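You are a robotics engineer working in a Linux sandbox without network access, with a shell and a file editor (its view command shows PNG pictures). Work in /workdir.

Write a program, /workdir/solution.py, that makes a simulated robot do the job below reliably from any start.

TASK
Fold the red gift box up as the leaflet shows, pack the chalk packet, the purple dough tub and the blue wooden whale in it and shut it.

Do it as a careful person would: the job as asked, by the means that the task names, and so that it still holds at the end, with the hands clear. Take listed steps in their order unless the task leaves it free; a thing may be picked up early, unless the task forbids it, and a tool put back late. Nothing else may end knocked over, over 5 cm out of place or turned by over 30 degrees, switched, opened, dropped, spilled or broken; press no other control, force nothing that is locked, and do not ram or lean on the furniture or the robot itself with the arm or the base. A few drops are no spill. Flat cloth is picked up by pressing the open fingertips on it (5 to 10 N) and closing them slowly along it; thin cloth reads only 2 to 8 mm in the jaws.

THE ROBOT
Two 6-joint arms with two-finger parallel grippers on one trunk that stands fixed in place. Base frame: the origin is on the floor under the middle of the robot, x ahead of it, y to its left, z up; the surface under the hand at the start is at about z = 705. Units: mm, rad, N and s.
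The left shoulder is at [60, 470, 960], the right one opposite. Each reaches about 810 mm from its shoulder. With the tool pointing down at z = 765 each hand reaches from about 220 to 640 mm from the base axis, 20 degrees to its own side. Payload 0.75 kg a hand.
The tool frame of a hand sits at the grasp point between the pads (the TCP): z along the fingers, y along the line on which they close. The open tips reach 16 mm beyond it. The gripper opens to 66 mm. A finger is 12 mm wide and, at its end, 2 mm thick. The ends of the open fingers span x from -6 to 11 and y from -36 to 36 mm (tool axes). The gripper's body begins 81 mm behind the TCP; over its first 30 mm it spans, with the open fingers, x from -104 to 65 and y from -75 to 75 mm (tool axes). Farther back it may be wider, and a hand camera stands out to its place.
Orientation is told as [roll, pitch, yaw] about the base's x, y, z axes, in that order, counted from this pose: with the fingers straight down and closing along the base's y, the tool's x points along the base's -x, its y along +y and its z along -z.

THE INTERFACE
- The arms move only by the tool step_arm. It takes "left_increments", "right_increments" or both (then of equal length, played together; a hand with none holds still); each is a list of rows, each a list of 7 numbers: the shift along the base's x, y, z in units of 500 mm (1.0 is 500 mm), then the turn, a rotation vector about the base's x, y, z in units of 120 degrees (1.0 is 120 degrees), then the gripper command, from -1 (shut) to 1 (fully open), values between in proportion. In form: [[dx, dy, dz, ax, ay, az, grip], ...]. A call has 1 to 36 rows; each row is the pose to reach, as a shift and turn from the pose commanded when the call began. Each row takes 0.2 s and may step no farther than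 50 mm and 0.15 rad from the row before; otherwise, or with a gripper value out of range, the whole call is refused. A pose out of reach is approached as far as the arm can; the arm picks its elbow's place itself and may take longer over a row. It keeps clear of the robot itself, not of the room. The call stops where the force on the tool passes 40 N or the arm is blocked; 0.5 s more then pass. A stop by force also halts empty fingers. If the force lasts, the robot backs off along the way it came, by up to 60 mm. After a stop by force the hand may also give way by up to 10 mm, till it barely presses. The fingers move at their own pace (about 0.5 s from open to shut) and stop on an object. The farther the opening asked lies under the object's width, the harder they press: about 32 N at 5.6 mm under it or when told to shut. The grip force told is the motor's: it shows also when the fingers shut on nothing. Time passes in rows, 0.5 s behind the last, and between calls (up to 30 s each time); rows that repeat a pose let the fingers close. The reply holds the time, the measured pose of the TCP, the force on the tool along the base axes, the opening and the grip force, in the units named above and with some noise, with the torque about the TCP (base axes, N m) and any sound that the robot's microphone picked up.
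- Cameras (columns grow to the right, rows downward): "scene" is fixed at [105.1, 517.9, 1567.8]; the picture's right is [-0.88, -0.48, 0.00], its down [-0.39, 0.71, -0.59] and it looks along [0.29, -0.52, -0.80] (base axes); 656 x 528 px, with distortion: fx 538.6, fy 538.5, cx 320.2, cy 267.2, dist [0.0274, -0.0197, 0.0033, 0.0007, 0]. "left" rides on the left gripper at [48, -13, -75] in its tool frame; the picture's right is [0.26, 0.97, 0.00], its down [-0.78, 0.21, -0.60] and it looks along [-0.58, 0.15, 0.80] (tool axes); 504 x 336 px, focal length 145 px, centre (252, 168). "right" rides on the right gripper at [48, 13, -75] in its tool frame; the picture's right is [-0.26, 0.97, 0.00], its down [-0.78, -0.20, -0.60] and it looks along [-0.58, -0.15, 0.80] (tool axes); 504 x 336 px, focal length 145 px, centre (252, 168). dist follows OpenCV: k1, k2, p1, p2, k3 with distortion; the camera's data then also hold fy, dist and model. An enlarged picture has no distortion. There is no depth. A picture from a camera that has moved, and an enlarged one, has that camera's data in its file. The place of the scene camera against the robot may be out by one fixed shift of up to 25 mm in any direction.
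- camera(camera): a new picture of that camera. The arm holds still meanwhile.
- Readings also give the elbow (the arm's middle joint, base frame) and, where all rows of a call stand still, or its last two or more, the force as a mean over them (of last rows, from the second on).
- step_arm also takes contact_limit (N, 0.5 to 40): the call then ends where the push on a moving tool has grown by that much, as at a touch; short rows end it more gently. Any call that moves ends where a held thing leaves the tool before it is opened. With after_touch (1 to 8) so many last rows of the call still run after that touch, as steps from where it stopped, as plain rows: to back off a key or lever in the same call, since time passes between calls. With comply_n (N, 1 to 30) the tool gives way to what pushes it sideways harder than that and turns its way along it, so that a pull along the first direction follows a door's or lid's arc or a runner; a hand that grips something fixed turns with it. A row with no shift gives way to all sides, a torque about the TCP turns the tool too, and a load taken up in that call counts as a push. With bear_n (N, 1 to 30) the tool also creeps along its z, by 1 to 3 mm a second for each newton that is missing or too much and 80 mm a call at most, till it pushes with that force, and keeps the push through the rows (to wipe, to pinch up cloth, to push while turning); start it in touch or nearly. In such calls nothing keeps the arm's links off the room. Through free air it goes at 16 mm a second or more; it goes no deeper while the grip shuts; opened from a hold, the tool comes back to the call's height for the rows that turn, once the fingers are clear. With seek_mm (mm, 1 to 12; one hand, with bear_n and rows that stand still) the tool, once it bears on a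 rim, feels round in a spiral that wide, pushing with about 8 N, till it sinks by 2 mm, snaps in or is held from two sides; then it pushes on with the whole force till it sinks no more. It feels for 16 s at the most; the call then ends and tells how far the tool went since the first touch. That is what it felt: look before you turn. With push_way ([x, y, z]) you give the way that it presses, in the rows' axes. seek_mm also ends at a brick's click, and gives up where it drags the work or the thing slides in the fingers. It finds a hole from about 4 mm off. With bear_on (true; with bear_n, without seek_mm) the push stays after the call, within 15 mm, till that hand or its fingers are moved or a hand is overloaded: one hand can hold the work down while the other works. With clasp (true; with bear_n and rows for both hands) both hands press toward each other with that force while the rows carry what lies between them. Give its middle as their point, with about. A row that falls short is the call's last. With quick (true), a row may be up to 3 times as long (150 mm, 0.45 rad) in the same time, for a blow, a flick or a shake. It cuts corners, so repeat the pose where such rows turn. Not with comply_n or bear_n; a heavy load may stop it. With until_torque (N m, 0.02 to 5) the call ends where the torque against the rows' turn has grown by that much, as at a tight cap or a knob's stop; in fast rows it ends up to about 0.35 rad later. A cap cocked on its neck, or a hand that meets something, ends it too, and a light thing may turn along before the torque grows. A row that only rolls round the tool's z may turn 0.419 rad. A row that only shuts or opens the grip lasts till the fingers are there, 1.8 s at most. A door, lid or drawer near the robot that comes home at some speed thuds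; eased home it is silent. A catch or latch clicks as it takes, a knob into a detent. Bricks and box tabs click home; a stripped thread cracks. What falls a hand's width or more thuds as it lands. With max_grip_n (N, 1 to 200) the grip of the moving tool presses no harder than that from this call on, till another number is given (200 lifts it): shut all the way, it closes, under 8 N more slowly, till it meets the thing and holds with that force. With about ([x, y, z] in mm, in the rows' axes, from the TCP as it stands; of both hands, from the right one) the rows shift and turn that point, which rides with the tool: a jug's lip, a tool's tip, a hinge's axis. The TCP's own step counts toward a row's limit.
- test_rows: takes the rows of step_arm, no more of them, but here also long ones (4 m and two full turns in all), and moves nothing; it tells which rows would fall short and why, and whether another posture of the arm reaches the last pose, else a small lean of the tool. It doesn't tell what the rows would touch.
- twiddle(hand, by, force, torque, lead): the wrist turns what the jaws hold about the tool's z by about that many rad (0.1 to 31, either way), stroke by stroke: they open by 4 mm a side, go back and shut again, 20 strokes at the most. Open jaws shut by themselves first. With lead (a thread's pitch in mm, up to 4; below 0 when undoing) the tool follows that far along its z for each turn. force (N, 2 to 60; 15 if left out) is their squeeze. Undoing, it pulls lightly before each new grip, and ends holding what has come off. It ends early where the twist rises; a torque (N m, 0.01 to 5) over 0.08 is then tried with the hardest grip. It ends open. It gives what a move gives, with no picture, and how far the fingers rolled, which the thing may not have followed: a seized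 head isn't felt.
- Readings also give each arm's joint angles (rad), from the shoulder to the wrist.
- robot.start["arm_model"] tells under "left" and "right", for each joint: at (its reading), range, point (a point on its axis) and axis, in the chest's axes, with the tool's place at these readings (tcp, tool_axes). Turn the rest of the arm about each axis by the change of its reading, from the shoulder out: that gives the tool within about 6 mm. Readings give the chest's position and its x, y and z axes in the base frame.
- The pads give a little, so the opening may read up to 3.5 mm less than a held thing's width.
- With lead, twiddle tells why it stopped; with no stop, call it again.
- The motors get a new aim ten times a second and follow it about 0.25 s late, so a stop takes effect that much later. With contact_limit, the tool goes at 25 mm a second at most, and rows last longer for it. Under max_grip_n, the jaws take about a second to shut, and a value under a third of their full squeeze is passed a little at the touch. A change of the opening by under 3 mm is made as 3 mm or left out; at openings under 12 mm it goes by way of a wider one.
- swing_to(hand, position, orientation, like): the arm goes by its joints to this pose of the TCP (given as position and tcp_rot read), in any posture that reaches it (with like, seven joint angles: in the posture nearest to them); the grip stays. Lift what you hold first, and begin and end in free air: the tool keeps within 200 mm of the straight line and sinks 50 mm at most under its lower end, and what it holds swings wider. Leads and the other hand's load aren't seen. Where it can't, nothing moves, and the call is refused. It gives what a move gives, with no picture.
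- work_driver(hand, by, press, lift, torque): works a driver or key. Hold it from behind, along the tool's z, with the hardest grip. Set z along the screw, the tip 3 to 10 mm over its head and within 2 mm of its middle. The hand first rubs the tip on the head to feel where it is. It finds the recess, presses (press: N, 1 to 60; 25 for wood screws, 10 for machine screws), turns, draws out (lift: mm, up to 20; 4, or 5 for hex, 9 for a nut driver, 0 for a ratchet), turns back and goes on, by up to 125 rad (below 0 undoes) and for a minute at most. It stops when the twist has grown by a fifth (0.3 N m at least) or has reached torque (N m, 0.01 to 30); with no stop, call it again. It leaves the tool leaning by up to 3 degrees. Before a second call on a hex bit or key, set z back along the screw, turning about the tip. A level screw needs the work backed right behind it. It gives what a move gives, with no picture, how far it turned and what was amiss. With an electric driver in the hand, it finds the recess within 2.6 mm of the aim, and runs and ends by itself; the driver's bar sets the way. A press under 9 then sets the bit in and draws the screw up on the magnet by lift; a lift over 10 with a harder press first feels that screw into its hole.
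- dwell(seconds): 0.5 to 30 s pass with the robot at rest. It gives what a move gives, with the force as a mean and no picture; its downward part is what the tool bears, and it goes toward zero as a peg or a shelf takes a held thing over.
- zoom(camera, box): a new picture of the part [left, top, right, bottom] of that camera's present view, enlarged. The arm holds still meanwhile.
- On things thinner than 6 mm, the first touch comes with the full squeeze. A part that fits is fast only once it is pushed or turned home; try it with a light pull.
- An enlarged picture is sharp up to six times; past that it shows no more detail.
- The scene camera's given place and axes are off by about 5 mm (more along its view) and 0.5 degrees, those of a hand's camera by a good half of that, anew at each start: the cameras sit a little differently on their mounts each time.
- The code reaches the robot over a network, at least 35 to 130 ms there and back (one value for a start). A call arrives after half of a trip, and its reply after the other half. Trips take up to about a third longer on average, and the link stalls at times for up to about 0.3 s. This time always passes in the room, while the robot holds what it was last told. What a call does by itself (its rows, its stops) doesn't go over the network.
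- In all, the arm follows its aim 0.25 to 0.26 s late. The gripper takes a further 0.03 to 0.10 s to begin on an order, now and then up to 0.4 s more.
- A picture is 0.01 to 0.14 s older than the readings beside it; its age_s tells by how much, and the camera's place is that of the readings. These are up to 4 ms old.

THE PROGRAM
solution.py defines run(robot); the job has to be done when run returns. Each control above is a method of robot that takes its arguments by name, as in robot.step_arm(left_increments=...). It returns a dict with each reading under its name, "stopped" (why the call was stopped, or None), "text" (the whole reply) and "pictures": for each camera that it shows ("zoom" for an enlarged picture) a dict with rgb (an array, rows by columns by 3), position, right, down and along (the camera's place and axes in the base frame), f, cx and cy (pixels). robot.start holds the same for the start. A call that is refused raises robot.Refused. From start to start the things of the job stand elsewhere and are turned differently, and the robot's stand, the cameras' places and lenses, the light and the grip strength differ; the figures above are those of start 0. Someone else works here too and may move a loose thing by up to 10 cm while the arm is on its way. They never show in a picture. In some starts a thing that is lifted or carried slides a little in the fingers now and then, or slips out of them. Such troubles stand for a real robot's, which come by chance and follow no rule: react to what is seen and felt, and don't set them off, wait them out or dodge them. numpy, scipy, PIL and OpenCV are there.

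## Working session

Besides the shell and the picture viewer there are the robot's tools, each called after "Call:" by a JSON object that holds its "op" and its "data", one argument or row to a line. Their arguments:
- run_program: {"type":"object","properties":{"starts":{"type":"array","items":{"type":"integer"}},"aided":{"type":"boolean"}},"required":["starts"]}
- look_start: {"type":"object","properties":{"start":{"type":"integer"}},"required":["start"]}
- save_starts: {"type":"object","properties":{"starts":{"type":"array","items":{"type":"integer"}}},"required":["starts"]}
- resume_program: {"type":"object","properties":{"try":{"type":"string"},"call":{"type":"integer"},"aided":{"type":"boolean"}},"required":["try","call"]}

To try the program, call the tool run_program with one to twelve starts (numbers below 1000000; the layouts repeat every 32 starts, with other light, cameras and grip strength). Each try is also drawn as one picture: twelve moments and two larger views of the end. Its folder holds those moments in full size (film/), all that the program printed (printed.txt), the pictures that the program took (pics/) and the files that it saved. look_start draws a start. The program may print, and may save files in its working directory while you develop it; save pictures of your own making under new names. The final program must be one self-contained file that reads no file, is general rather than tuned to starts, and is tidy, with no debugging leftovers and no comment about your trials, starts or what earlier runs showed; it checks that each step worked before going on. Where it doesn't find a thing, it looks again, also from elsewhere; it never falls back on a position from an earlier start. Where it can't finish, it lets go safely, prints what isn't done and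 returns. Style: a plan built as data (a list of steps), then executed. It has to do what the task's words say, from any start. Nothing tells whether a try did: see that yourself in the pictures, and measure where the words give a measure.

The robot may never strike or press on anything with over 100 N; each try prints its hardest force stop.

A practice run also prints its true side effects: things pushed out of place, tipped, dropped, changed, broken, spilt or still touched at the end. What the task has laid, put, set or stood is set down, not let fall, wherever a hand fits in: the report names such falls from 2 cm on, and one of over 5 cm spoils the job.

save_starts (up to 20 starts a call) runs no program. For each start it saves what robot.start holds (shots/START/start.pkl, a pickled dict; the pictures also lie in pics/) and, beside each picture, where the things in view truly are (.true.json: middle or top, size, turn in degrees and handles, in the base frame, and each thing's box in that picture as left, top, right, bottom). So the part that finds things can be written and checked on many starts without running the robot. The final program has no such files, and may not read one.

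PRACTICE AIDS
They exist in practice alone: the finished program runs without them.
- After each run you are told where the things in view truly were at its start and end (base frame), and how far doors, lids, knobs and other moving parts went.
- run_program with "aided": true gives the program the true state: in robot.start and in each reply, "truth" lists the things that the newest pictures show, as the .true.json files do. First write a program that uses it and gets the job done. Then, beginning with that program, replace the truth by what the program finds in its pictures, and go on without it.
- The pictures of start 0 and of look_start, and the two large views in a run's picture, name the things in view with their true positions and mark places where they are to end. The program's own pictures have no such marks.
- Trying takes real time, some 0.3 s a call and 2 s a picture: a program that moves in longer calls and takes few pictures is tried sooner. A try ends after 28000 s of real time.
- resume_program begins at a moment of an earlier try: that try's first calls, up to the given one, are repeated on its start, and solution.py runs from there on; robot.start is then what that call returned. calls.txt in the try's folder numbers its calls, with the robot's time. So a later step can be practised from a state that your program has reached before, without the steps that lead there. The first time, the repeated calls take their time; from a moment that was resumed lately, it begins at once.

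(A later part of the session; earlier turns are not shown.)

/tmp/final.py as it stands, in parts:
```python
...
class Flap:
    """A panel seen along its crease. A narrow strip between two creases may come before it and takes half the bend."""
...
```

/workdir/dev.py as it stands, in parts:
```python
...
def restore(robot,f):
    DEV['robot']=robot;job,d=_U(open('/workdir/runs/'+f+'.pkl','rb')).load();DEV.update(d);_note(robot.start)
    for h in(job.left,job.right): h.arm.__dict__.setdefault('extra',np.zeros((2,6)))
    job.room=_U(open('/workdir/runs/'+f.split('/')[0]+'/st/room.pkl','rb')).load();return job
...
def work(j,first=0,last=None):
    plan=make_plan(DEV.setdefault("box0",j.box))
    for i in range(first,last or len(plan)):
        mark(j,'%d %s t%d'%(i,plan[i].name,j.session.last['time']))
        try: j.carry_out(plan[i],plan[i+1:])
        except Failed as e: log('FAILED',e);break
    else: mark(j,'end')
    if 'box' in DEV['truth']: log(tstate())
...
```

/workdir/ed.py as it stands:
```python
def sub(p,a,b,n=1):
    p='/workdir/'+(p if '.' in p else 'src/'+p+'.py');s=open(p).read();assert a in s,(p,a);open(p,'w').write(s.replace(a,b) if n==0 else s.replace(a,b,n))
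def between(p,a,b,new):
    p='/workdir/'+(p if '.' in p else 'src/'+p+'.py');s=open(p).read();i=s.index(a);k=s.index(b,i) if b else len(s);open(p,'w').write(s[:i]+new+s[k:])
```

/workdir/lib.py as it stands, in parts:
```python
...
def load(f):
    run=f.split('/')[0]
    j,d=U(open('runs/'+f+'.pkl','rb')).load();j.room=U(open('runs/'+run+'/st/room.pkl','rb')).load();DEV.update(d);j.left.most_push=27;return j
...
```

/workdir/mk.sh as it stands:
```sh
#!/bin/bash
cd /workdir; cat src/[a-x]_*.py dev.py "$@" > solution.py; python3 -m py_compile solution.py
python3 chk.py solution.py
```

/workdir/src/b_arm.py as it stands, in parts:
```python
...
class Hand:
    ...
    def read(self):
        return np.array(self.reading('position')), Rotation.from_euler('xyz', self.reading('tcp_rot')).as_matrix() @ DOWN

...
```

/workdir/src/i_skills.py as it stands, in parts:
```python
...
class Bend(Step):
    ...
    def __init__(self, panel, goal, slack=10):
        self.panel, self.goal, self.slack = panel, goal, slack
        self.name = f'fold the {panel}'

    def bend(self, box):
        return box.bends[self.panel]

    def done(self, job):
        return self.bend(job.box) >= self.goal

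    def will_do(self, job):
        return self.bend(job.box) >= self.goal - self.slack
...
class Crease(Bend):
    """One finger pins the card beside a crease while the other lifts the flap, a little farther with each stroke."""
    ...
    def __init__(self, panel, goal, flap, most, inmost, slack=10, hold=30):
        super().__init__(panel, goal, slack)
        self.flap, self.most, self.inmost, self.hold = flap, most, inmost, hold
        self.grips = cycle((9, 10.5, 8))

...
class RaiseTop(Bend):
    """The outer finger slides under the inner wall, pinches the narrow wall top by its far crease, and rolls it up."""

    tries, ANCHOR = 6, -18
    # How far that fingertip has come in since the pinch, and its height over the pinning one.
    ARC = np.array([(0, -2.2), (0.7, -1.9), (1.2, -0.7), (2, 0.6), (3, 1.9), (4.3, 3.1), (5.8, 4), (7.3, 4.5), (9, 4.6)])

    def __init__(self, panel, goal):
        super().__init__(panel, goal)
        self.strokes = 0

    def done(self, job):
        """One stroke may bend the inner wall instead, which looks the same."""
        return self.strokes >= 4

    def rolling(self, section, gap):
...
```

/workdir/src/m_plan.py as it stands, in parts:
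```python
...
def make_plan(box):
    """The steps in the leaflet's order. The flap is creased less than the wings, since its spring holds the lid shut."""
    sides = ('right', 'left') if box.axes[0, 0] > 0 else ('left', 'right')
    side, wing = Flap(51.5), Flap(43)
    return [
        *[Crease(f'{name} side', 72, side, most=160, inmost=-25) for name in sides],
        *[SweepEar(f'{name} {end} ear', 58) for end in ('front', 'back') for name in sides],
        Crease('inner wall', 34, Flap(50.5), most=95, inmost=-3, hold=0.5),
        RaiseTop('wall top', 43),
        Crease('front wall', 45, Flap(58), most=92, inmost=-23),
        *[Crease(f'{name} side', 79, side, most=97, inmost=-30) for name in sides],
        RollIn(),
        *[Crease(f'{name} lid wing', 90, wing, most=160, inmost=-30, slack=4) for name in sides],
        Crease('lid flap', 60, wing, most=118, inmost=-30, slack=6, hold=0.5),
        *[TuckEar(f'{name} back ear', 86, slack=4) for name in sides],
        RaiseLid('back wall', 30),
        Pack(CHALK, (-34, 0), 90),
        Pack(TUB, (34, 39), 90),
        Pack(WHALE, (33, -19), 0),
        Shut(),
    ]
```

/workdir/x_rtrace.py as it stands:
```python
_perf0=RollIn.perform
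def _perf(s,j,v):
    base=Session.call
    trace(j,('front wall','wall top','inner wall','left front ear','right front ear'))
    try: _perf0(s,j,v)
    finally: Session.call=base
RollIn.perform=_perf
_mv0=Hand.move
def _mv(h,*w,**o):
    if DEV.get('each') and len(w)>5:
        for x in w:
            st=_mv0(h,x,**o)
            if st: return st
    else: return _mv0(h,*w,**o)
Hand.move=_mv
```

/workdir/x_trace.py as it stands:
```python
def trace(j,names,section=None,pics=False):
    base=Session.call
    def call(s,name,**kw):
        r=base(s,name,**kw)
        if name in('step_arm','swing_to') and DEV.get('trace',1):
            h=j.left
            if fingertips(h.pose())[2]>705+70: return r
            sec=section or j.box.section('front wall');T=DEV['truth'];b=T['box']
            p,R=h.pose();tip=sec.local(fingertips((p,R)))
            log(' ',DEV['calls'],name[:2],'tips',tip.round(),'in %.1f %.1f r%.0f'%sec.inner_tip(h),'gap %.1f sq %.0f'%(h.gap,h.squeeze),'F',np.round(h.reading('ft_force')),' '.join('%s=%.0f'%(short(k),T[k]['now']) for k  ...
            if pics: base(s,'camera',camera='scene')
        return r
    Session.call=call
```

```bash
cd /workdir; sed -n 120,311p src/b_arm.py; cat brief.sh last.sh rt.sh
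```

```text
class Hand:
    """Moves one hand through poses (TCP, tool axes, jaw gap) given as they truly are."""

    def __init__(self, session, name):
        self.session, self.name = session, name
        self.arm = Arm(session.last, name)
        self.aim = self.read()          # the pose that the robot has been told
        self.exact = False              # whether that is known rather than reckoned
        self.most_push = 27.0           # the hardest that it is asked to press (N)
        self.goal = (*self.read(), self.gap)
        self.lens = dict(session.last['pictures'][name], angles=self.angles())

    def reading(self, key):
        return self.session.last[f'{self.name}_{key}']

    @property
    def gap(self):
        return self.reading('finger_gap')

    @property
    def squeeze(self):
        return self.reading('gripper_force')

    def read(self):
        return np.array(self.reading('position')), Rotation.from_euler('xyz', self.reading('tcp_rot')).as_matrix() @ DOWN

    def angles(self):
        near = np.delete(self.reading('joint angles'), 2) * [self.arm.sense, 1, 1, self.arm.sense, 1, self.arm.sense]
        return self.arm.inverse(*self.read(), near)

    def pose(self):
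        return self.arm.forward(self.angles() + self.arm.offsets)

    def picture(self, of=None):
        """A picture from this hand, enlarged round some points if they are given."""
        self.session.call('dwell', seconds=0.5)
        if of is None:
            shot = self.session.call('camera', camera=self.name)['pictures'][self.name]
        else:
            size = np.array(self.lens['rgb'].shape[1::-1])
            pixels = np.clip(project(self.arm.camera(self.lens, angles=self.angles()), of), 0, size)
            half = size * np.clip((np.ptp(pixels, axis=0) / size).max(), 1 / 6, 0.98) / 2
            middle = np.clip((pixels.min(0) + pixels.max(0)) / 2, half, size - half)
            frame = np.r_[middle - half, middle + half].round().astype(int).tolist()
            shot = self.session.call('zoom', camera=self.name, box=frame)['pictures']['zoom']
        return dict(shot, angles=self.angles(), gap=self.gap, red=redness(shot['rgb']),
                    hidden=behind_fingers(shot, self.read(), self.gap))

    def view(self, of=None):
        return self.arm.camera(self.picture(of))

    def swing(self, pose):
        """Go by the joints through free air. This also makes the aim known exactly."""
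        q = self.arm.inverse(*pose[:2]) - self.arm.offsets
        before = self.angles()
        self.aim, self.exact, self.arm.extra = self.arm.forward(q), True, np.zeros((2, 6))
        stopped = self.session.call('swing_to', hand=self.name, position=self.aim[0].tolist(), like=self.arm.robot_angles(q),
                                    orientation=Rotation.from_matrix(self.aim[1] @ DOWN).as_euler('xyz').tolist())['stopped']
        if stopped:
            self.halt(before, self.goal[2], stopped)
            raise Failed('the arm met something on its way')
        self.arm.side = np.clip(self.arm.side + (self.angles() - before) / 0.001, -1, 1)
        self.goal = (*self.pose(), self.goal[2])

    def path(self, waypoints, step=30.0, swivel=0.09):
        """Poses along straight lines through the waypoints; None keeps that part of the pose."""
        (p, r, g), poses = self.goal, []
        for waypoint in waypoints:
            p2, r2, g2 = (old if new is None else new for old, new in zip((p, r, g), (*waypoint, None, None)))
            v = log_rot(r2 @ r.T)
            n = max(1, math.ceil(np.linalg.norm(p2 - p) / step), math.ceil(np.linalg.norm(v) / swivel))
            poses += [(p + (p2 - p) * t, exp_rot(v * t) @ r, g + (g2 - g) * t) for t in np.arange(1, n + 1) / n]
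            p, r, g = np.asarray(p2, float), r2, g2
        return poses

    def rows(self, poses, pushes, trimming=False):
        """For each pose, joint aims that lead it by the joints' lag and give, in steps that the robot takes."""
        arm, rows = self.arm, []
        q, side, told = self.angles() + arm.offsets, arm.side, arm.inverse(*self.aim, self.angles())
        if not trimming and np.linalg.norm(self.pose()[0] - self.goal[0]) < 2.5:
            q = arm.inverse(*self.goal[:2], q)      # so small a miss isn't worth reversing a joint
        for index, (pose, push) in enumerate(zip(poses, pushes)):
            new = arm.inverse(*pose[:2], q)
            side = np.clip(side + (new - q) / 0.001, -1, 1)
            aim = new - arm.offsets + arm.lag(new, side) + arm.give(new, -push * Z)
            (p, r), (p2, r2) = arm.forward(told), arm.forward(aim)
            n = math.ceil(max(1, np.linalg.norm(p2 - p) / 45, np.linalg.norm(log_rot(r2 @ r.T)) / 0.135,
                              np.abs(aim - told).max() / 0.2))
            rows += [dict(index=index, goal=pose, angles=told + (aim - told) * k / n, side=side) for k in range(1, n + 1)]
            q, told = new, aim
        return rows

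    def increment(self, row):
        (p0, r0), (p, r) = self.aim, self.arm.forward(row['angles'])
        return [*((p - p0) / 500).tolist(), *(log_rot(r @ r0.T) / math.radians(120)).tolist(),
                float(np.clip(2 * row['goal'][2] / OPEN - 1, -1, 1))]

    def arrive(self, row):
        self.aim, self.goal, self.arm.side = self.arm.forward(row['angles']), row['goal'], row['side']

    def halt(self, before, gap, why):
        """Take note of where a stop has left the hand."""
        self.arm.side = np.clip(self.arm.side + (self.angles() - before) / 0.001, -1, 1)
        self.goal, self.exact = (*self.pose(), gap), False
        self.aim = self.arm.forward(self.angles() + self.arm.lag(self.angles(), self.arm.side) * ('measured one' not in why))

    def reckon(self, push=0.0):
        """Reckon the aim afresh from where the hand rests, pressing down with push (N)."""
        q, arm = self.angles(), self.arm
        self.goal, self.exact = (*self.pose(), self.goal[2]), False
        self.aim = arm.forward(q + arm.lag(q, arm.side) + arm.give(q, -push * Z))

    def play(self, poses, push=0.0, free=False, carrying=False, **options):
        """Run through the poses, pressing down with push (N). Returns why the robot stopped early, or None."""
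        pushes = np.broadcast_to(push, len(poses))
        rows = self.rows(poses, pushes, free)
        while rows:
            increments = list(takewhile(lambda v: np.linalg.norm(v[3:6]) < 1, map(self.increment, rows[:36])))
            last, before = rows[len(increments) - 1], self.angles()
            stopped = self.session.call('step_arm', **{f'{self.name}_increments': increments}, **options)['stopped']
            if stopped:
                at = re.search(r'row (\d+)', stopped)
                last = rows[min(int(at[1]), len(increments)) - 1] if at else last
                self.halt(before, last['goal'][2], stopped)
                if carrying or 'left the tool' not in stopped:
                    return stopped
                rest = last['index'] + 1        # card that slides out of the jaws is no reason to stop
                return self.play(poses[rest:], pushes[rest:], **options)
            self.arrive(last)
            rows = rows[len(increments):]
            self.exact &= 'bear_n' not in options
            if free:
                q, side = self.angles(), last['side']
                if self.exact:
                    self.arm.learn(q, side, last['angles'] - q, (q - before) * side > 0.006)
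                self.arm.extra += (last['angles'] - q - self.arm.lag(q, side)) * [side < -0.9, side > 0.9]
        return None

    def move(self, *waypoints, step=30.0, swivel=0.09, **options):
        return self.play(self.path(waypoints, step, swivel), **options)

    def fly(self, *waypoints, within=None):
        """Move through free air, easing in; with a tolerance, trim what error is left."""
        poses = [self.goal] + self.path(waypoints)
        (p, r, _), (p2, r2, g) = poses[-2:]
        v = log_rot(r2 @ r.T)
        stopped = self.play(poses[1:-1] + [(p + (p2 - p) * t, exp_rot(v * t) @ r, g) for t in (0.6, 0.85, 1)], free=True)
        for _ in range(4):
            if stopped or within is None or np.linalg.norm(self.pose()[0] - p2) < within:
                break
            stopped = self.play([self.goal] * 2, free=True)
        return stopped

    def touch(self, depth, force=5):
        """Sink slowly by up to depth. True if the hand met something."""
        return self.move((self.goal[0] - depth * Z,), step=0.7, contact_limit=force) is not None


def play_together(tracks, **options):
    """Run both hands through their poses, which lie close together, in step. Returns why they stopped early, or None."""
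    session = next(iter(tracks)).session
    rows = {hand: hand.rows(poses, np.zeros(len(poses))) for hand, poses in tracks.items()}
    count = max(map(len, rows.values()))
    for first in range(0, count, 36):
        part = {hand: (own + own[-1:] * count)[first:min(count, first + 36)] for hand, own in rows.items()}
        before = {hand: hand.angles() for hand in tracks}
        stopped = session.call('step_arm', **{f'{hand.name}_increments': [hand.increment(row) for row in own]
                                              for hand, own in part.items()}, **options)['stopped']
        for hand, own in part.items():
            hand.halt(before[hand], own[-1]['goal'][2], stopped) if stopped else hand.arrive(own[-1])
        if stopped:
            return stopped
    return None


class Session:
    """The robot with its latest readings."""

    def __init__(self, robot):
        self.robot, self.last, self.clicks = robot, robot.start, 0

    def call(self, name, **arguments):
        try:
            reply = getattr(self.robot, name)(**arguments)
        except self.robot.Refused as why:
            raise Failed(f'the robot refused a move ({why})') from why
        if 'left_position' in reply:
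            self.last = reply
        self.clicks += sum(line.count('click') for line in reply['text'].splitlines() if line.startswith('heard'))
        return reply


#!/bin/bash
# brief.sh RUN [from] : one line a step, with the panel's estimate/truth after each look
python3 - "$@" <<'P'
import sys,glob,re
for d in sorted(glob.glob('/workdir/runs/%s*'%sys.argv[1])):
    print('####',d.split('/')[-1]);out=[];key=None;first=int(sys.argv[2]) if len(sys.argv)>2 else 0;on=first==0
    for l in open(d+'/log.txt'):
        l=re.sub(r' +',' ',l.strip())
        m=re.match(r'== mark (\d+) (\d+) (.*) t(\d+)',l)
        if m:
            on=int(m[2])>=first;name=m[3].replace('fold the ','');key=''.join(w[0] for w in name.split());keys=[key]+(['iw'] if key=='wt' else [])
            if m[3].startswith('roll') or m[3].startswith('click'): keys=['fw','wt','iw']
            if on: out.append('\n%s@%s %s:'%(m[2],m[1],key[:5]))
        elif not on or key is None:
            if on and ('FAIL' in l or 'REJ' in l): out.append(l[:60])
        elif re.match(r'[Sl] \d',l):
            t=l.split();v=[x.split('=')[1] if len(keys)==1 else x for x in t if x.split('=')[0] in keys]
            if 'REJECT' in l: out.append('REJ'+t[0]+t[2])
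            elif t[0]=='S': out.append(','.join(v) or '.')
            if 'TILT' in l: out.append('TILT')
        elif l.startswith('try'): out.append('|'+re.sub(r'try (.*) ease (\S+).*',r'e\2',l))
        elif l.startswith('move'): out.append('>'+','.join(re.findall(r'-?\d+',l.split('] [')[1])[:3]))
        elif l.startswith('call'):
            out.append('~' if 'left the tool' in l else '['+re.sub(r'call (\d+) \w+ (None )?',r'\1 ',l).replace('passed its limit at ','')[:70]+']')
        elif l.startswith('f '): out.append('f' if 'None' not in l.split('(')[0] else 'f-')
        elif l.startswith('carry'): out.append(' '.join(l.split()[1:6]))
        elif l.startswith('== mark'): out.append('\n'+l[8:])
        elif re.match(r'\d+ s[tw] tips',l): pass
        elif 'None' not in l: out.append('{'+l[:170]+'}')
    print(' '.join(out).replace(' \n','\n').strip())
    p=[l for l in open(d+'/printed.txt').read().splitlines() if l.strip()]
    if p: print('PRINTED',p[-3:])
P
#!/bin/bash
cat $(ls -d /workdir/runs/* | sort -V | tail -1)/log.txt | cut -c1-${1:-150}
#!/bin/bash
./last.sh 170 | grep -v '^ *[Sl] ' | grep -v 'left the tool' | sed 's/st tips \[[^]]*\]//; s/  */ /g'
```

```bash
cd /workdir; for s in 20 100 60 5 18 8 13 34; do echo "## $s"; awk '/== mark [0-9]+ 11 /{f=1} /== mark [0-9]+ 12 /{f=0} f' runs/130_start$s/log.txt | grep -E 'st tips|heard' | sed 's/st tips \[[^]]*\]//; s/  */ /g; s/lfe=.*@/@/' | awk 'NR>=3 && NR<=13' | cut -c1-120; done
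```

```text
## 20
 491 in -37.4 22.6 r9 gap 43.2 sq 14 F [-3. 0. 7.] fw=89 wt=32 iw=102 @363,314,706 t0 
 492 in -32.4 16.3 r8 gap 37.2 sq 13 F [ 0. -2. 2.] fw=89 wt=38 iw=106 @363,314,706 t0 
 493 in -25.3 15.5 r8 gap 27.8 sq 7 F [-1. -0. -0.] fw=89 wt=46 iw=110 @362,314,711 t2 
 494 in -13.7 16.5 r8 gap 9.4 sq 6 F [-1. 1. 1.] fw=90 wt=69 iw=111 @361,308,712 t3 STOP
 495 in -10.8 23.3 r8 gap 8.3 sq 27 F [ 1. -0. -1.] fw=90 wt=71 iw=110 @364,310,715 t5 
 496 in -8.8 26.5 r8 gap 8.3 sq 26 F [ 2. -1. -2.] fw=90 wt=70 iw=110 @365,312,717 t6 
 497 in -8.5 26.6 r8 gap 8.3 sq 26 F [ 1. -1. -0.] fw=90 wt=70 iw=110 @364,313,717 t6 
 498 in -7.5 27.2 r0 gap 8.3 sq 27 F [ 2. -2. -2.] fw=90 wt=68 iw=112 @366,312,725 t1 
 499 in -6.9 28.2 r-4 gap 8.6 sq 15 F [-0. 0. 1.] fw=90 wt=68 iw=112 @366,313,730 t4 
 500 in -8.0 2.8 r-4 gap 8.6 sq 14 F [-8. 2. 28.] fw=90 wt=73 iw=107 @357,314,708 t1 
 501 in -34.9 7.0 r-4 gap 66.0 sq 0 F [-0. -1. -2.] fw=90 wt=72 iw=106 @357,309,706 t0 
## 100
 506 in -34.2 20.7 r10 gap 44.9 sq 13 F [-6. 3. 2.] fw=86 wt=53 iw=83 @502,249,707 t0 
 507 in -22.1 15.4 r8 gap 28.1 sq 4 F [-3. 2. 0.] fw=88 wt=70 iw=88 @502,249,711 t3 
 508 in -23.5 15.5 r8 gap 27.6 sq 3 F [-2. 2. 1.] fw=88 wt=71 iw=88 @502,247,711 t3 
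 509 in -19.5 16.2 r8 gap 18.5 sq 2 F [-1. -0. -0.] fw=89 wt=75 iw=95 @499,243,711 t3 STOP
 510 in -13.8 19.1 r8 gap 12.0 sq 8 F [-2. 0. -0.] fw=90 wt=70 iw=107 @501,241,712 t4 
 511 in -9.7 23.0 r8 gap 8.6 sq 15 F [-0. -0. -1.] fw=90 wt=71 iw=109 @503,241,714 t5 
 512 in -8.1 28.7 r8 gap 8.4 sq 26 F [ 1. 0. -2.] fw=90 wt=71 iw=110 @505,242,718 t6 
 513 in -7.3 30.6 r8 gap 8.4 sq 26 F [ 3. -0. -1.] fw=90 wt=70 iw=110 @506,243,719 t7 
 514 in -3.4 33.9 r1 gap 8.2 sq 26 F [-3. 1. 1.] fw=90 wt=69 iw=111 @507,245,730 t1 
 515 in -2.5 33.3 r-3 gap 8.4 sq 14 F [-3. 1. 1.] fw=90 wt=69 iw=111 @508,245,734 t3 
 516 in -8.0 3.3 r-4 gap 8.9 sq 15 F [-7. 2. 23.] fw=90 wt=78 iw=103 @498,247,708 t1 
## 60
 589 in -34.6 27.1 r9 gap 32.6 sq 10 F [-5. 1. 26.] fw=90 wt=41 iw=102 @337,419,706 t0 
 590 in -28.8 16.7 r7 gap 27.2 sq 2 F [ 0. -0. -1.] fw=88 wt=68 iw=90 @337,418,707 t0 STOP
 591 in -28.8 16.8 r7 gap 27.2 sq 1 F [-0. 1. 0.] fw=88 wt=69 iw=90 @337,418,707 t0 
 592 in -16.8 17.5 r8 gap 11.6 sq 7 F [-0. 0. 1.] fw=90 wt=69 iw=109 @337,416,707 t0 STOP
 593 in -15.7 21.0 r7 gap 8.9 sq 28 F [ 0. -1. -2.] fw=90 wt=71 iw=110 @337,416,708 t1 
 594 in -13.1 24.0 r7 gap 8.7 sq 27 F [-0. -0. -1.] fw=90 wt=70 iw=110 @338,419,710 t2 
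 595 in -11.9 25.5 r7 gap 8.6 sq 27 F [ 0. 0. -1.] fw=90 wt=70 iw=110 @338,420,711 t3 
 596 in -12.1 25.8 r-1 gap 8.2 sq 25 F [-1. -1. 1.] fw=90 wt=68 iw=112 @340,419,716 t1 
 597 in -12.3 26.2 r-5 gap 8.5 sq 15 F [-2. -0. 1.] fw=90 wt=68 iw=112 @341,418,720 t5 
 call 598 step_arm None ['heard: click, click']
 598 in -11.5 3.6 r-4 gap 8.9 sq 11 F [-7. -2. 29.] fw=90 wt=81 iw=99 @336,421,707 t1 
## 5
 390 in -40.2 23.4 r8 gap 44.5 sq 12 F [ 3. -4. 2.] fw=88 wt=37 iw=94 @417,142,706 t0 
 391 in -37.9 20.8 r7 gap 41.1 sq 15 F [ 2. -4. -1.] fw=88 wt=37 iw=98 @417,142,707 t0 
 392 in -33.1 20.0 r7 gap 36.7 sq 13 F [ 1. -1. -0.] fw=89 wt=40 iw=103 @416,143,710 t1 
 393 in -44.0 15.9 r8 gap 66.0 sq 0 F [-0. 1. 1.] fw=67 wt=41 iw=56 @416,141,707 t0 
 415 in -61.1 32.8 r2 gap 66.0 sq 0 F [-2. 4. 2.] fw=88 wt=41 iw=50 @416,141,707 t0 
 416 in -63.2 33.3 r1 gap 66.0 sq 0 F [-2. 8. 2.] fw=91 wt=40 iw=50 @416,141,706 t0 
 417 in -33.1 31.8 r9 gap 35.7 sq 11 F [-2. 3. 11.] fw=91 wt=34 iw=99 @421,140,706 t0 
 418 in -27.1 28.5 r7 gap 29.2 sq 12 F [-3. 4. 13.] fw=91 wt=40 iw=104 @421,140,706 t0 
 419 in -27.4 27.1 r7 gap 27.2 sq 1 F [-1. 1. 2.] fw=88 wt=68 iw=84 @421,135,706 t0 STOP
 420 in -19.8 27.9 r7 gap 12.6 sq 14 F [ 2. -2. 2.] fw=90 wt=70 iw=103 @422,131,706 t0 
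 421 in -14.7 27.9 r7 gap 9.2 sq 27 F [ 3. -3. 0.] fw=90 wt=70 iw=110 @420,132,707 t0 
## 18
 549 in -27.0 15.9 r8 gap 26.9 sq 2 F [-1. 1. 1.] fw=89 wt=69 iw=91 @378,199,706 t0 STOP
 550 in -26.8 15.9 r8 gap 26.9 sq 1 F [ 0. -0. -0.] fw=89 wt=72 iw=89 @378,199,706 t0 
 551 in -18.4 21.8 r8 gap 11.7 sq 4 F [ 2. -2. 1.] fw=90 wt=70 iw=109 @381,194,707 t0 STOP
 552 in -16.6 25.7 r7 gap 9.0 sq 28 F [ 2. -2. -0.] fw=90 wt=71 iw=109 @381,194,708 t1 
 553 in -13.3 27.5 r7 gap 8.8 sq 28 F [ 2. -1. -1.] fw=90 wt=71 iw=109 @381,198,709 t2 
 554 in -12.4 29.6 r7 gap 8.6 sq 27 F [ 1. -1. -2.] fw=90 wt=71 iw=109 @381,199,710 t3 
 555 in -8.7 27.8 r-0 gap 8.3 sq 26 F [ 2. -2. -3.] fw=90 wt=70 iw=110 @380,201,712 t0 
 556 in -9.4 27.4 r-4 gap 8.6 sq 14 F [ 2. -2. -2.] fw=90 wt=70 iw=110 @381,200,716 t4 
 call 557 step_arm None ['heard: click, click']
 557 in -10.0 5.0 r-4 gap 8.8 sq 15 F [-5. 5. 31.] fw=90 wt=81 iw=99 @378,201,708 t1 
 558 in -15.6 5.4 r-4 gap 26.6 sq 0 F [ 1. 0. -0.] fw=90 wt=81 iw=98 @381,197,706 t0 STOP
## 8
 491 in -36.2 20.7 r10 gap 45.6 sq 14 F [-3. 2. 5.] fw=88 wt=42 iw=85 @425,368,706 t0 
 492 in -31.6 14.2 r8 gap 40.0 sq 13 F [-2. 0. 2.] fw=88 wt=41 iw=96 @426,368,706 t0 
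 493 in -28.3 14.3 r8 gap 33.9 sq 11 F [-1. 0. 1.] fw=89 wt=42 iw=104 @426,366,710 t2 
 494 in -44.7 14.1 r8 gap 65.5 sq 0 F [ 3. 0. -2.] fw=58 wt=40 iw=56 @422,355,706 t0 
 534 in -61.3 34.4 r1 gap 66.1 sq 0 F [ 2. 3. -1.] fw=88 wt=39 iw=55 @424,370,707 t1 
 535 in -64.3 36.2 r0 gap 66.1 sq 0 F [ 4. 5. -1.] fw=91 wt=37 iw=55 @424,370,708 t1 
 536 in -29.8 27.6 r10 gap 34.2 sq 14 F [-9. 2. 18.] fw=91 wt=34 iw=104 @425,369,706 t0 
 537 in -23.7 20.3 r8 gap 28.3 sq 6 F [-4. 2. 13.] fw=90 wt=45 iw=108 @425,369,706 t0 
 538 in -23.4 16.6 r8 gap 26.3 sq 2 F [0. 0. 1.] fw=89 wt=59 iw=100 @425,367,706 t0 STOP
 539 in -23.4 16.6 r8 gap 26.3 sq 2 F [-0. 0. -0.] fw=89 wt=59 iw=100 @425,367,707 t0 
 540 in -13.0 17.2 r8 gap 10.1 sq 5 F [ 1. -0. 0.] fw=90 wt=67 iw=113 @421,363,707 t0 
## 13
 571 in -35.3 20.9 r10 gap 43.2 sq 15 F [-2. 2. 2.] fw=88 wt=38 iw=98 @471,350,707 t0 
 572 in -25.5 14.3 r8 gap 30.4 sq 12 F [-2. 1. 1.] fw=89 wt=45 iw=107 @471,350,709 t2 
 573 in -24.5 14.5 r8 gap 27.6 sq 4 F [-2. 0. 0.] fw=89 wt=49 iw=108 @471,349,710 t2 
 574 in -15.8 15.7 r8 gap 10.1 sq 3 F [-1. 0. 0.] fw=90 wt=59 iw=119 @469,341,714 t3 
 575 in -11.4 19.7 r8 gap 8.5 sq 20 F [ 0. -0. 1.] fw=90 wt=60 iw=120 @471,344,716 t4 
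 576 in -10.1 22.2 r8 gap 8.5 sq 21 F [ 0. -0. 0.] fw=90 wt=60 iw=120 @471,345,718 t5 
 577 in -9.3 25.2 r8 gap 8.5 sq 21 F [ 2. -1. -1.] fw=90 wt=60 iw=120 @473,346,720 t5 
 578 in -7.9 23.3 r0 gap 8.3 sq 21 F [-3. -0. -1.] fw=90 wt=60 iw=120 @471,347,726 t1 
 579 in -8.5 22.7 r-4 gap 8.3 sq 21 F [-2. 0. 0.] fw=90 wt=60 iw=120 @470,347,729 t5 
 580 in -10.7 3.8 r-4 gap 8.6 sq 22 F [-8. 1. 26.] fw=90 wt=61 iw=118 @463,347,708 t2 
 581 in -39.2 10.4 r-4 gap 66.0 sq 0 F [ 1. 0. -3.] fw=57 wt=36 iw=71 @467,353,706 t0 
## 34
 472 in -35.5 17.2 r9 gap 42.2 sq 14 F [-4. 2. 2.] fw=86 wt=41 iw=97 @491,333,707 t0 
 473 in -24.0 14.0 r8 gap 25.5 sq 3 F [ 2. 1. -1.] fw=88 wt=60 iw=100 @492,333,712 t3 STOP
 474 in -24.1 13.9 r8 gap 25.5 sq 2 F [ 1. -0. 0.] fw=88 wt=60 iw=100 @492,333,712 t3 STOP
 475 in -24.0 13.8 r8 gap 25.5 sq 2 F [ 1. -1. -1.] fw=88 wt=60 iw=100 @492,333,712 t3 
 476 in -11.7 20.8 r8 gap 9.2 sq 7 F [-0. 0. -2.] fw=90 wt=69 iw=111 @494,328,716 t5 STOP
 477 in -11.2 21.3 r8 gap 8.5 sq 24 F [0. 1. 0.] fw=90 wt=69 iw=111 @494,329,716 t5 
 478 in -8.4 25.5 r8 gap 8.1 sq 24 F [ 1. 0. -2.] fw=90 wt=68 iw=112 @495,331,719 t6 
 479 in -7.5 25.9 r8 gap 8.1 sq 24 F [ 2. -1. -2.] fw=90 wt=68 iw=112 @496,332,719 t6 
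 480 in -6.0 30.5 r0 gap 8.1 sq 23 F [-3. 0. -0.] fw=90 wt=66 iw=114 @498,332,732 t0 
 481 in -5.6 31.1 r-4 gap 8.1 sq 24 F [-3. -0. 1.] fw=90 wt=66 iw=114 @498,332,737 t4 
 482 in -7.8 3.4 r-4 gap 8.5 sq 24 F [-11. 2. 27.] fw=90 wt=71 iw=109 @492,333,710 t3 
```

```bash
cd /workdir; cat lib.py | head -60; ls runs | tail -40 | tr '\n' ' '
```

```text
import sys,pickle
exec(open('solution.py').read())
class U(pickle.Unpickler):
    def persistent_load(s,n): return None if n=='ROBOT' else globals()[n]
def load(f):
    run=f.split('/')[0]
    j,d=U(open('runs/'+f+'.pkl','rb')).load();j.room=U(open('runs/'+run+'/st/room.pkl','rb')).load();DEV.update(d);j.left.most_push=27;return j
def roomimg(j,box=None):
    h=(j.room.clear<=0).sum(2)*7
    im=cv2.applyColorMap(np.clip(h,0,255).astype('u1'),cv2.COLORMAP_JET);im[h==0]=255
    im=cv2.resize(im,None,fx=3,fy=3,interpolation=0)
    for c in (box or j.box).corners():
        cv2.polylines(im,[(((c-j.room.corner)[:,1::-1])/7*3).astype('i4')],True,(0,0,200),1)
    return im[::-1,::-1].copy()
def look(run,n):
    d=pickle.load(open('runs/%s/looks/%s.pkl'%(run,n),'rb'));d['cam']['red']=redness(d['cam']['rgb'])
    for k in('prior','got','truth'):
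        if d[k]: b=Box(0,0);b.__dict__.update(d[k]);d[k]=b
    return d
def gam(a,g=.6): return ((a/255.)**g*255).astype('u1')[...,::-1].copy()
def draw(d,box=None,scale=1):
    im=cv2.resize(gam(d['cam']['rgb']),None,fx=scale,fy=scale)
    _,_,p,n,band=visible_edges(box or d['got'],d['cam'])
    for q,b in zip(p,band): cv2.circle(im,tuple((q*scale).astype(int)),1,(255,255,0) if b else(0,255,0),-1)
    return im
113_start68 114_start68 115_start1 116_start14 117_start0 117_start100 117_start18 117_start33 117_start34 117_start5 117_start60 117_start7 118_start100 119_start100 120_start5 121_start5 122_start5 123_start5 124_start34 125_start18 126_start18 127_start34 128_start0 129_start100 130_start100 130_start13 130_start18 130_start20 130_start34 130_start5 130_start60 130_start8 131_start18 132_start18 133_start18 134_start8 135_start8 136_start8 137_start8 138_start8 
```

```bash
cd /workdir; ./brief.sh 130 | cut -c1-150 | grep -E '^(####|[0-9]@|10@)' | head -100
```

```text
#### 130_start100
0@65 rs: >491,505,-17 . |e1.0 {off e-9 0.96} 2/1 . |e1.0 {off e-9 0.97} 5/4 . |e0.8 {off e-11 0.96} 26/29 28/29 |e0.9 ~ {off e-7 0.99} 83/81
1@166 ls: |e0.7 24/28 . |e0.6 {off e-13 1.00} 84/83
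2@201 rfe: |e1.3 83/72
3@217 lfe: |e2.4 ~ 80/80
4@234 rbe: |e0.7 73/72
5@251 lbe: |e2.4 78/79
6@269 iw: |e1.6 {off e-3 1.00} 21/18 |e1.6 {off e-3 1.00} 31/30 |e1.6 {off e-1 1.00} 45/41
7@328 wt: |e2.3 [337 row 9 40 N] {off e-7 0.98} wt=23/23 |e2.2 {off e-3 0.98} wt=40/43 |e2.2 {off e-5 0.99} wt=43/49,iw=45/38
8@388 fw: |e1.2 {off e-0 0.97} 25/22 |e1.1 ~ {off e-11 0.95} 45/51
9@426 rs: >482,530,-11 . |e1.5 82/82
10@457 ls: |e2.1 84/84
#### 130_start13
0@71 ls: >489,513,168 . |e0.8 {off e-6 0.98} 2/1 . |e0.7 {off e-6 0.99} 2/2 . >495,517,168 . |e0.7 {off e-7 1.00} 14/11 . |e0.9 {miss 4} {off e-6 0.99
1@210 rs: >512,501,513 . |e0.6 {off e-13 1.00} 28/29 . |e0.6 87/86
2@257 lfe: |e0.8 85/72
3@273 rfe: |e2.4 ~ 78/78
4@289 lbe: |e1.7 73/74
5@304 rbe: |e1.2 ~ 81/82
6@320 iw: |e0.6 {off e2 1.00} 13/20 . |e0.7 {off e-2 1.00} 26/32 |e0.7 {off e1 1.00} 47/50
7@381 wt: |e0.9 {off e-5 0.61} wt=6/11 |e1.0 {off e-3 0.74} wt=23/26 |e0.9 {off e-4 0.80} wt=53/36 wt=46/36
8@441 fw: |e1.3 {off e-0 0.70} 21/18 |e1.3 {off e-10 0.97} 45/47 |e1.5 45/54
9@494 ls: |e1.2 83/84
10@512 rs: |e2.2 87/86
#### 130_start18
0@71 ls: |e0.5 {off e-6 0.97} 12/11 4/11 |e0.4 {off e-11 0.97} 28/33 29/33 |e0.2 88/86
1@126 rs: >405,441,151 . |e1.0 ~ {off e-13 1.00} 25/28 . |e0.9 ~ 83/82
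2@174 lfe: >360,490,165 . |e0.5 70/75 80/75
3@208 rfe: |e1.6 76/76
4@222 lbe: |e2.1 73/74
5@237 rbe: >394,294,169 . >394,194,184 . >394,237,183 . >392,238,183 . |e1.8 78/79
6@308 iw: |e1.5 ~ {off e-3 1.00} 18/19 |e1.5 {off e-3 1.00} 28/31 |e1.6 {off e-2 0.97} 53/54
7@366 wt: |e3.2 {off e-4 0.78} wt=57/26 . |e3.1 {off e-6 0.96} wt=41/45 |e3.1 ~ {off e0 0.96} wt=41/50,iw=53/44 |e3.0 ~ {off e2 0.97} wt=42/51,iw=53/4
8@466 fw: |e1.6 {off e1 0.95} 23/21 |e1.5 {off e-12 0.97} 50/50
9@503 ls: |e1.0 87/86
10@517 rs: |e0.6 83/83
#### 130_start20
0@68 rs: |e1.0 {off e-9 0.97} 2/1 . |e1.0 ~ {off e-8 1.00} 36/28 27/28 |e1.0 80/84
1@129 ls: >402,233,357 . |e0.8 ~ {off e-12 0.98} 23/26 . |e1.0 {off e-11 1.00} 80/83
2@181 rfe: |e1.0 71/70
3@195 lfe: |e2.3 79/78
4@213 rbe: |e1.0 76/76
5@231 lbe: |e2.5 78/78
6@249 iw: |e1.0 {off e-3 1.00} 18/18 |e1.1 {off e-4 1.00} 33/32 |e1.2 ~ ~ {off e4 1.00} 45/45
7@304 wt: |e1.4 {off e-3 0.98} wt=11/8 |e1.4 {off e-5 0.78} wt=29/26 |e1.4 {off e-2 0.81} wt=35/31 |e1.3 {off e-4 0.77} wt=47/43
8@376 fw: |e1.7 {off e-0 0.99} 23/21 |e1.7 {off e-8 1.00} 44/48 |e1.9 49/52
9@428 rs: |e0.7 84/84
10@444 ls: |e2.1 83/83
#### 130_start34
0@70 ls: >467,488,161 . |e0.9 {off e-7 1.00} 19/16 . |e0.7 {off e-6 1.00} 28/31 28/31 |e0.9 {off e-11 0.92} 84/84
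1@139 rs: |e1.0 {off e-13 1.00} 24/27 . |e0.9 86/86
2@176 lfe: |e1.5 71/74 74/74
3@195 rfe: |e2.4 ~ 77/76
4@210 lbe: |e2.6 74/75
5@225 rbe: >489,438,156 . |e1.5 ~ 80/80
6@253 iw: |e1.2 {off e-2 1.00} 8/18 10/18 |e1.4 {off e-0 1.00} 26/32 |e1.5 {off e-3 1.00} 45/50
7@307 wt: |e1.8 {off e-4 0.74} wt=24/24 |e1.7 {off e-1 0.78} wt=36/31 |e1.7 {off e-3 0.58} wt=45/41
8@362 fw: |e1.9 {off e-4 0.83} 20/22 |e2.0 REJl0.60 31/22 ~ ~ {off e-3 1.00} 43/45 |e2.1 45/54
9@416 ls: |e1.7 82/84
10@430 rs: |e2.1 86/86
#### 130_start5
0@71 ls: >406,205,-175 . |e1.0 {off e-9 0.98} 24/26 21/26 |e0.9 ~ {off e-6 0.99} 76/80
1@129 rs: |e0.9 {off e-9 1.00} 26/28 . |e0.8 {miss 4} 86/86
2@170 lfe: |e1.4 83/75
3@185 rfe: |e2.4 78/77
4@199 lbe: |e0.8 72/72
5@217 rbe: |e2.3 77/79
6@235 iw: |e1.6 {off e-2 1.00} 12/18 |e1.6 {off e-5 1.00} 30/30 |e1.6 {off e-3 0.97} 42/44
7@287 wt: |e2.6 {off e-5 0.68} wt=34/31 |e2.5 {off e-6 0.98} wt=50/49
8@321 fw: |e0.8 {off e-4 0.94} 24/21 |e0.7 ~ {off e-7 0.92} 46/47
9@359 ls: |e0.8 81/81
10@373 rs:
#### 130_start60
0@61 ls: >314,393,-150 . |e0.5 {off e-8 0.96} 1/7 -1/7 |e0.3 {off e-10 0.98} 30/33 27/33 |e-0.0 81/84
1@130 rs: >382,619,150 . |e0.6 {off e-8 0.97} -0/1 . |e0.6 {off e-11 1.00} 22/26 . |e0.8 50/53 . |e1.0 83/85
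2@217 lfe: >340,483,179 . >341,481,179 . |e1.3 83/72
3@257 rfe: >360,539,523 . |e1.3 77/77
4@287 lbe: |e1.5 73/74
5@301 rbe: >386,547,184 . |e1.4 70/70
6@331 iw: |e1.1 {off e-1 1.00} 13/19 |e1.2 {off e-1 1.00} 26/30 |e1.3 ~ {off e-3 1.00} 48/47
7@387 wt: |e2.5 {off e-3 0.79} wt=19/21 |e2.5 {off e-3 0.79} wt=40/41 |e2.4 {off e-4 0.97} wt=46/51,iw=48/43
8@446 fw: |e2.2 {off e-4 0.95} 23/21 |e2.0 ~ {off e-11 0.92} 46/45
9@485 ls: >362,523,509 . |e1.6 84/84
10@515 rs: >393,616,157 . |e1.6 85/85
#### 130_start8
0@71 rs: |e1.0 ~ {off e-7 1.00} 23/25 23/25 |e0.9 49/53 . |e0.9 85/85
1@126 ls: >443,308,-2 . |e1.0 ~ {off e-13 0.99} 24/27 . |e0.8 ~ 83/83
2@184 rfe: |e0.7 84/70
3@199 lfe: |e2.4 ~ 79/78
4@214 rbe: |e0.7 77/76
5@230 lbe: |e2.4 ~ 78/78
6@247 iw: |e1.4 {off e-4 1.00} 20/18 |e1.4 {off e-4 1.00} 33/32 |e1.4 {off e-2 1.00} 46/45
7@297 wt: |e1.7 {off e-8 0.62} wt=15/15 |e1.7 {off e-5 0.78} wt=29/28 |e1.7 {off e-6 0.99} wt=84/40
8@355 fw: |e2.0 {off e5 0.78} 12/0 |e2.0 {off e-1 0.99} 24/22 |e2.0 {off e-13 0.97} 43/44 |e2.0 54/53
9@426 rs: |e0.7 86/84
10@441 ls: |e2.1 83/83
```

```bash
cd /workdir; cat > t.py <<'E'
exec(open('lib.py').read())
import glob,re
for run in sorted(glob.glob('runs/130_*')):
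    name=run.split('/')[1]
    L=open(run+'/log.txt').read()
    m={int(b):int(a) for a,b in re.findall(r'== mark (\d+) (\d+) ',L)}
    out=[]
    for f in sorted(glob.glob(run+'/looks/[0-9]*.pkl'),key=lambda f:int(f.split('/')[-1][:-4])):
        n=int(f.split('/')[-1][:-4])
        if m[8]-3<=n<=m[11]:
            d=pickle.load(open(f,'rb'))
            if d['kind']=='S':
                b=d['truth']['bends'];out.append('%d:%.0f,%.0f,%.0f'%(n,b['front wall'],b['wall top'],b['inner wall']))
    print(name,*out)
E
python3 t.py
```

```text
130_start100 388:-0,49,38 407:22,50,36 426:51,42,33 441:50,42,33 457:48,42,33 471:48,42,33
130_start13 438:-0,36,50 441:-0,36,50 462:18,36,51 480:47,37,43 494:54,31,43 512:51,31,43 526:50,31,43
130_start18 466:-0,49,48 484:21,54,49 503:50,43,42 517:49,43,42 535:49,43,42
130_start20 376:-0,43,49 393:21,45,45 414:48,39,39 428:52,37,39 444:52,37,39 461:51,38,39
130_start34 362:-0,41,50 379:22,42,51 383:22,42,51 402:45,42,39 416:54,34,40 430:53,34,40 445:52,34,40
130_start5 321:-0,49,44 339:21,50,42 359:47,43,37 373:45,43,37
130_start60 446:-0,51,43 465:21,53,44 485:45,50,37 499:44,50,37 515:41,50,37 528:41,50,37 543:41,50,37
130_start8 355:-0,40,46 375:0,40,46 394:22,41,45 412:44,39,38 426:53,34,38 441:51,34,38 457:50,34,38
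```

```bash
cd /workdir; python3 - <<'E'
from ed import *
sub('i_skills','tries, ANCHOR = 6, -18','tries, STROKES, ANCHOR = 9, 6, -18')
sub('i_skills','''    def __init__(self, panel, goal):
        super().__init__(panel, goal)
        self.strokes = 0

    def done(self, job):
        """One stroke may bend the inner wall instead, which looks the same."""
        return self.strokes >= 4
''','''    def __init__(self, panel, goal):
        super().__init__(panel, goal)
        self.strokes = 0

    def done(self, job):
        """Each stroke adds a little, and a picture hardly tells this bend from the next one; so strokes are counted too."""
        return self.strokes >= self.STROKES and self.bend(job.box) + job.box.bends['inner wall'] >= self.goal
''')
sub('m_plan',"RaiseTop('wall top', 43)","RaiseTop('wall top', 70)")
sub('m_plan',"Crease('front wall', 45, Flap(58), most=92, inmost=-23)","Crease('front wall', 38, Flap(58), most=82, inmost=-23)")
E
python3 - <<'E'
import re
s=open('/workdir/src/i_skills.py').read()
s=s.replace('''    def done(self, job):
        """Each stroke adds a little, and a picture hardly tells this bend from the next one; so strokes are counted too."""
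        return self.strokes >= self.STROKES and self.bend(job.box) + job.box.bends['inner wall'] >= self.goal
''','''    def bend(self, box):
        """A picture hardly tells this bend from the next one, so the two are taken together."""
        return box.bends['wall top'] + box.bends['inner wall']

    def done(self, job):
        return self.strokes >= self.STROKES and super().done(job)
''')
open('/workdir/src/i_skills.py','w').write(s)
E
cat > r.py <<'E'
def run(robot):
    j=restore(robot,'130_start13/st/381');work(j,7,12)
E
./mk.sh x_trace.py x_rtrace.py r.py
```

```text
(no output)
```

Call:
{"op": "resume_program", "data": {
  "try": "130_start13",
  "call": 381,
  "aided": true
}}

```text
start 13: the program ran to its end; ended at 1589 s after 289 calls; force stops 0; side effects: none; picture: runs/139_start13/film.png
truly, at the start (base frame, mm): red gift box middle [520.0, 326.0, 706.0], turned 168.0 degrees; chalk packet middle [618.0, -125.0, 720.0], turned -88.0 degrees; red gift box inside top [520.0, 324.0, 708.0], turned 168.0 degrees; purple dough tub middle [531.0, -131.0, 725.0], turned -93.0 degrees; blue wooden whale middle [449.0, -111.0, 720.0], turned -101.0 degrees; red gift box right back ear middle [385.0, 250.0, 706.0], turned to 0.0 degrees (shut 90.0, open 0.0); red gift box right lid wing middle [374.0, 150.0, 706.0], turned to 0.0 degrees (shut 90.0, open 0.0); red gift box right side middle [405.0, 350.0, 706.0], turned to 0.0 degrees (shut 90.0, open 0.0); red gift box back wall middle [499.0, 226.0, 706.0], turned to -0.0 degrees (shut 90.0, open 0.0); red gift box lid middle [479.0, 131.0, 706.0], turned to -0.0 degrees (shut 90.0, open 0.0); red gift box lid flap middle [460.0, 41.0, 706.0], turned to 0.0 degrees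 (shut 90.0, open 0.0); tray of presents middle [532.0, -121.0, 712.0], turned -93.0 degrees; red gift box right front ear middle [426.0, 450.0, 706.0], turned to -0.0 degrees (shut 90.0, open 0.0); red gift box front wall middle [541.0, 426.0, 706.0], turned to -0.0 degrees (shut 90.0, open 0.0); red gift box left back ear middle [614.0, 203.0, 706.0], turned to 0.0 degrees (shut 90.0, open 0.0); red gift box left lid wing middle [583.0, 106.0, 706.0], turned to 0.0 degrees (shut 90.0, open 0.0)
truly, at the end (base frame, mm): red gift box middle [463.0, 343.0, 707.0], turned 164.0 degrees; chalk packet middle [618.0, -125.0, 720.0], turned -88.0 degrees; red gift box inside top [463.0, 342.0, 708.0], turned 164.0 degrees; purple dough tub middle [531.0, -131.0, 725.0], turned -93.0 degrees; blue wooden whale middle [449.0, -111.0, 720.0], turned -101.0 degrees; red gift box right back ear middle [380.0, 286.0, 732.0], turned to 79.6 degrees (shut 90.0, open 0.0); red gift box left back ear middle [502.0, 246.0, 732.0], turned to 72.0 degrees (shut 90.0, open 0.0); red gift box back wall middle [434.0, 245.0, 707.0], turned to -0.0 degrees (shut 90.0, open 0.0); red gift box right side middle [375.0, 369.0, 732.0], turned to 89.2 degrees (shut 90.0, open 0.0); red gift box wall top middle [484.0, 414.0, 758.0], turned to 88.7 degrees (shut 90.0, open 0.0); red gift box lid middle [407.0, 152.0, 706.0], turned to 0.0 degrees (shut 90.0, open 0.0); red gift box left side middle [551.0, 317.0, 732.0], turned to 89.2 degrees (shut 90.0, open 0.0); red gift box right lid wing middle [304.0, 178.0, 707.0], turned to 0.0 degrees (shut 90.0, open 0.0); red gift box inner wall middle [483.0, 410.0, 733.0], turned to 90.5 degrees (shut 90.0, open 0.0); red gift box right front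 ear middle [423.0, 431.0, 732.0], turned to 89.6 degrees (shut 90.0, open 0.0); red gift box front wall middle [485.0, 417.0, 732.0], turned to 89.4 degrees (shut 90.0, open 0.0)
truly, parts that move: red gift box right back ear turns from 90 (shut) to 0 (open) degrees: 0 at the start, -22.8 to 148.2 on the way, 79.6 at the end; red gift box right lid wing turns from 90 (shut) to 0 (open) degrees: 0 at the start, 0 to 0 on the way, 0 at the end; red gift box right side turns from 90 (shut) to 0 (open) degrees: 0 at the start, 0 to 144.3 on the way, 89.2 at the end; red gift box back wall turns from 90 (shut) to 0 (open) degrees: -0 at the start, -0.2 to 0.2 on the way, -0 at the end; red gift box lid turns from 90 (shut) to 0 (open) degrees: -0 at the start, -0.6 to 0.1 on the way, 0 at the end; red gift box lid flap turns from 90 (shut) to 0 (open) degrees: 0 at the start, 0 to 0.3 on the way, 0.3 at the end; red gift box right front ear turns from 90 (shut) to 0 (open) degrees: -0 at the start, -22.9 to 141 on the way, 89.6 at the end; red gift box front wall turns from 90 (shut) to 0 (open) degrees: -0 at the start, -2.9 to 90.6 on the way, 89.4 at the end
```

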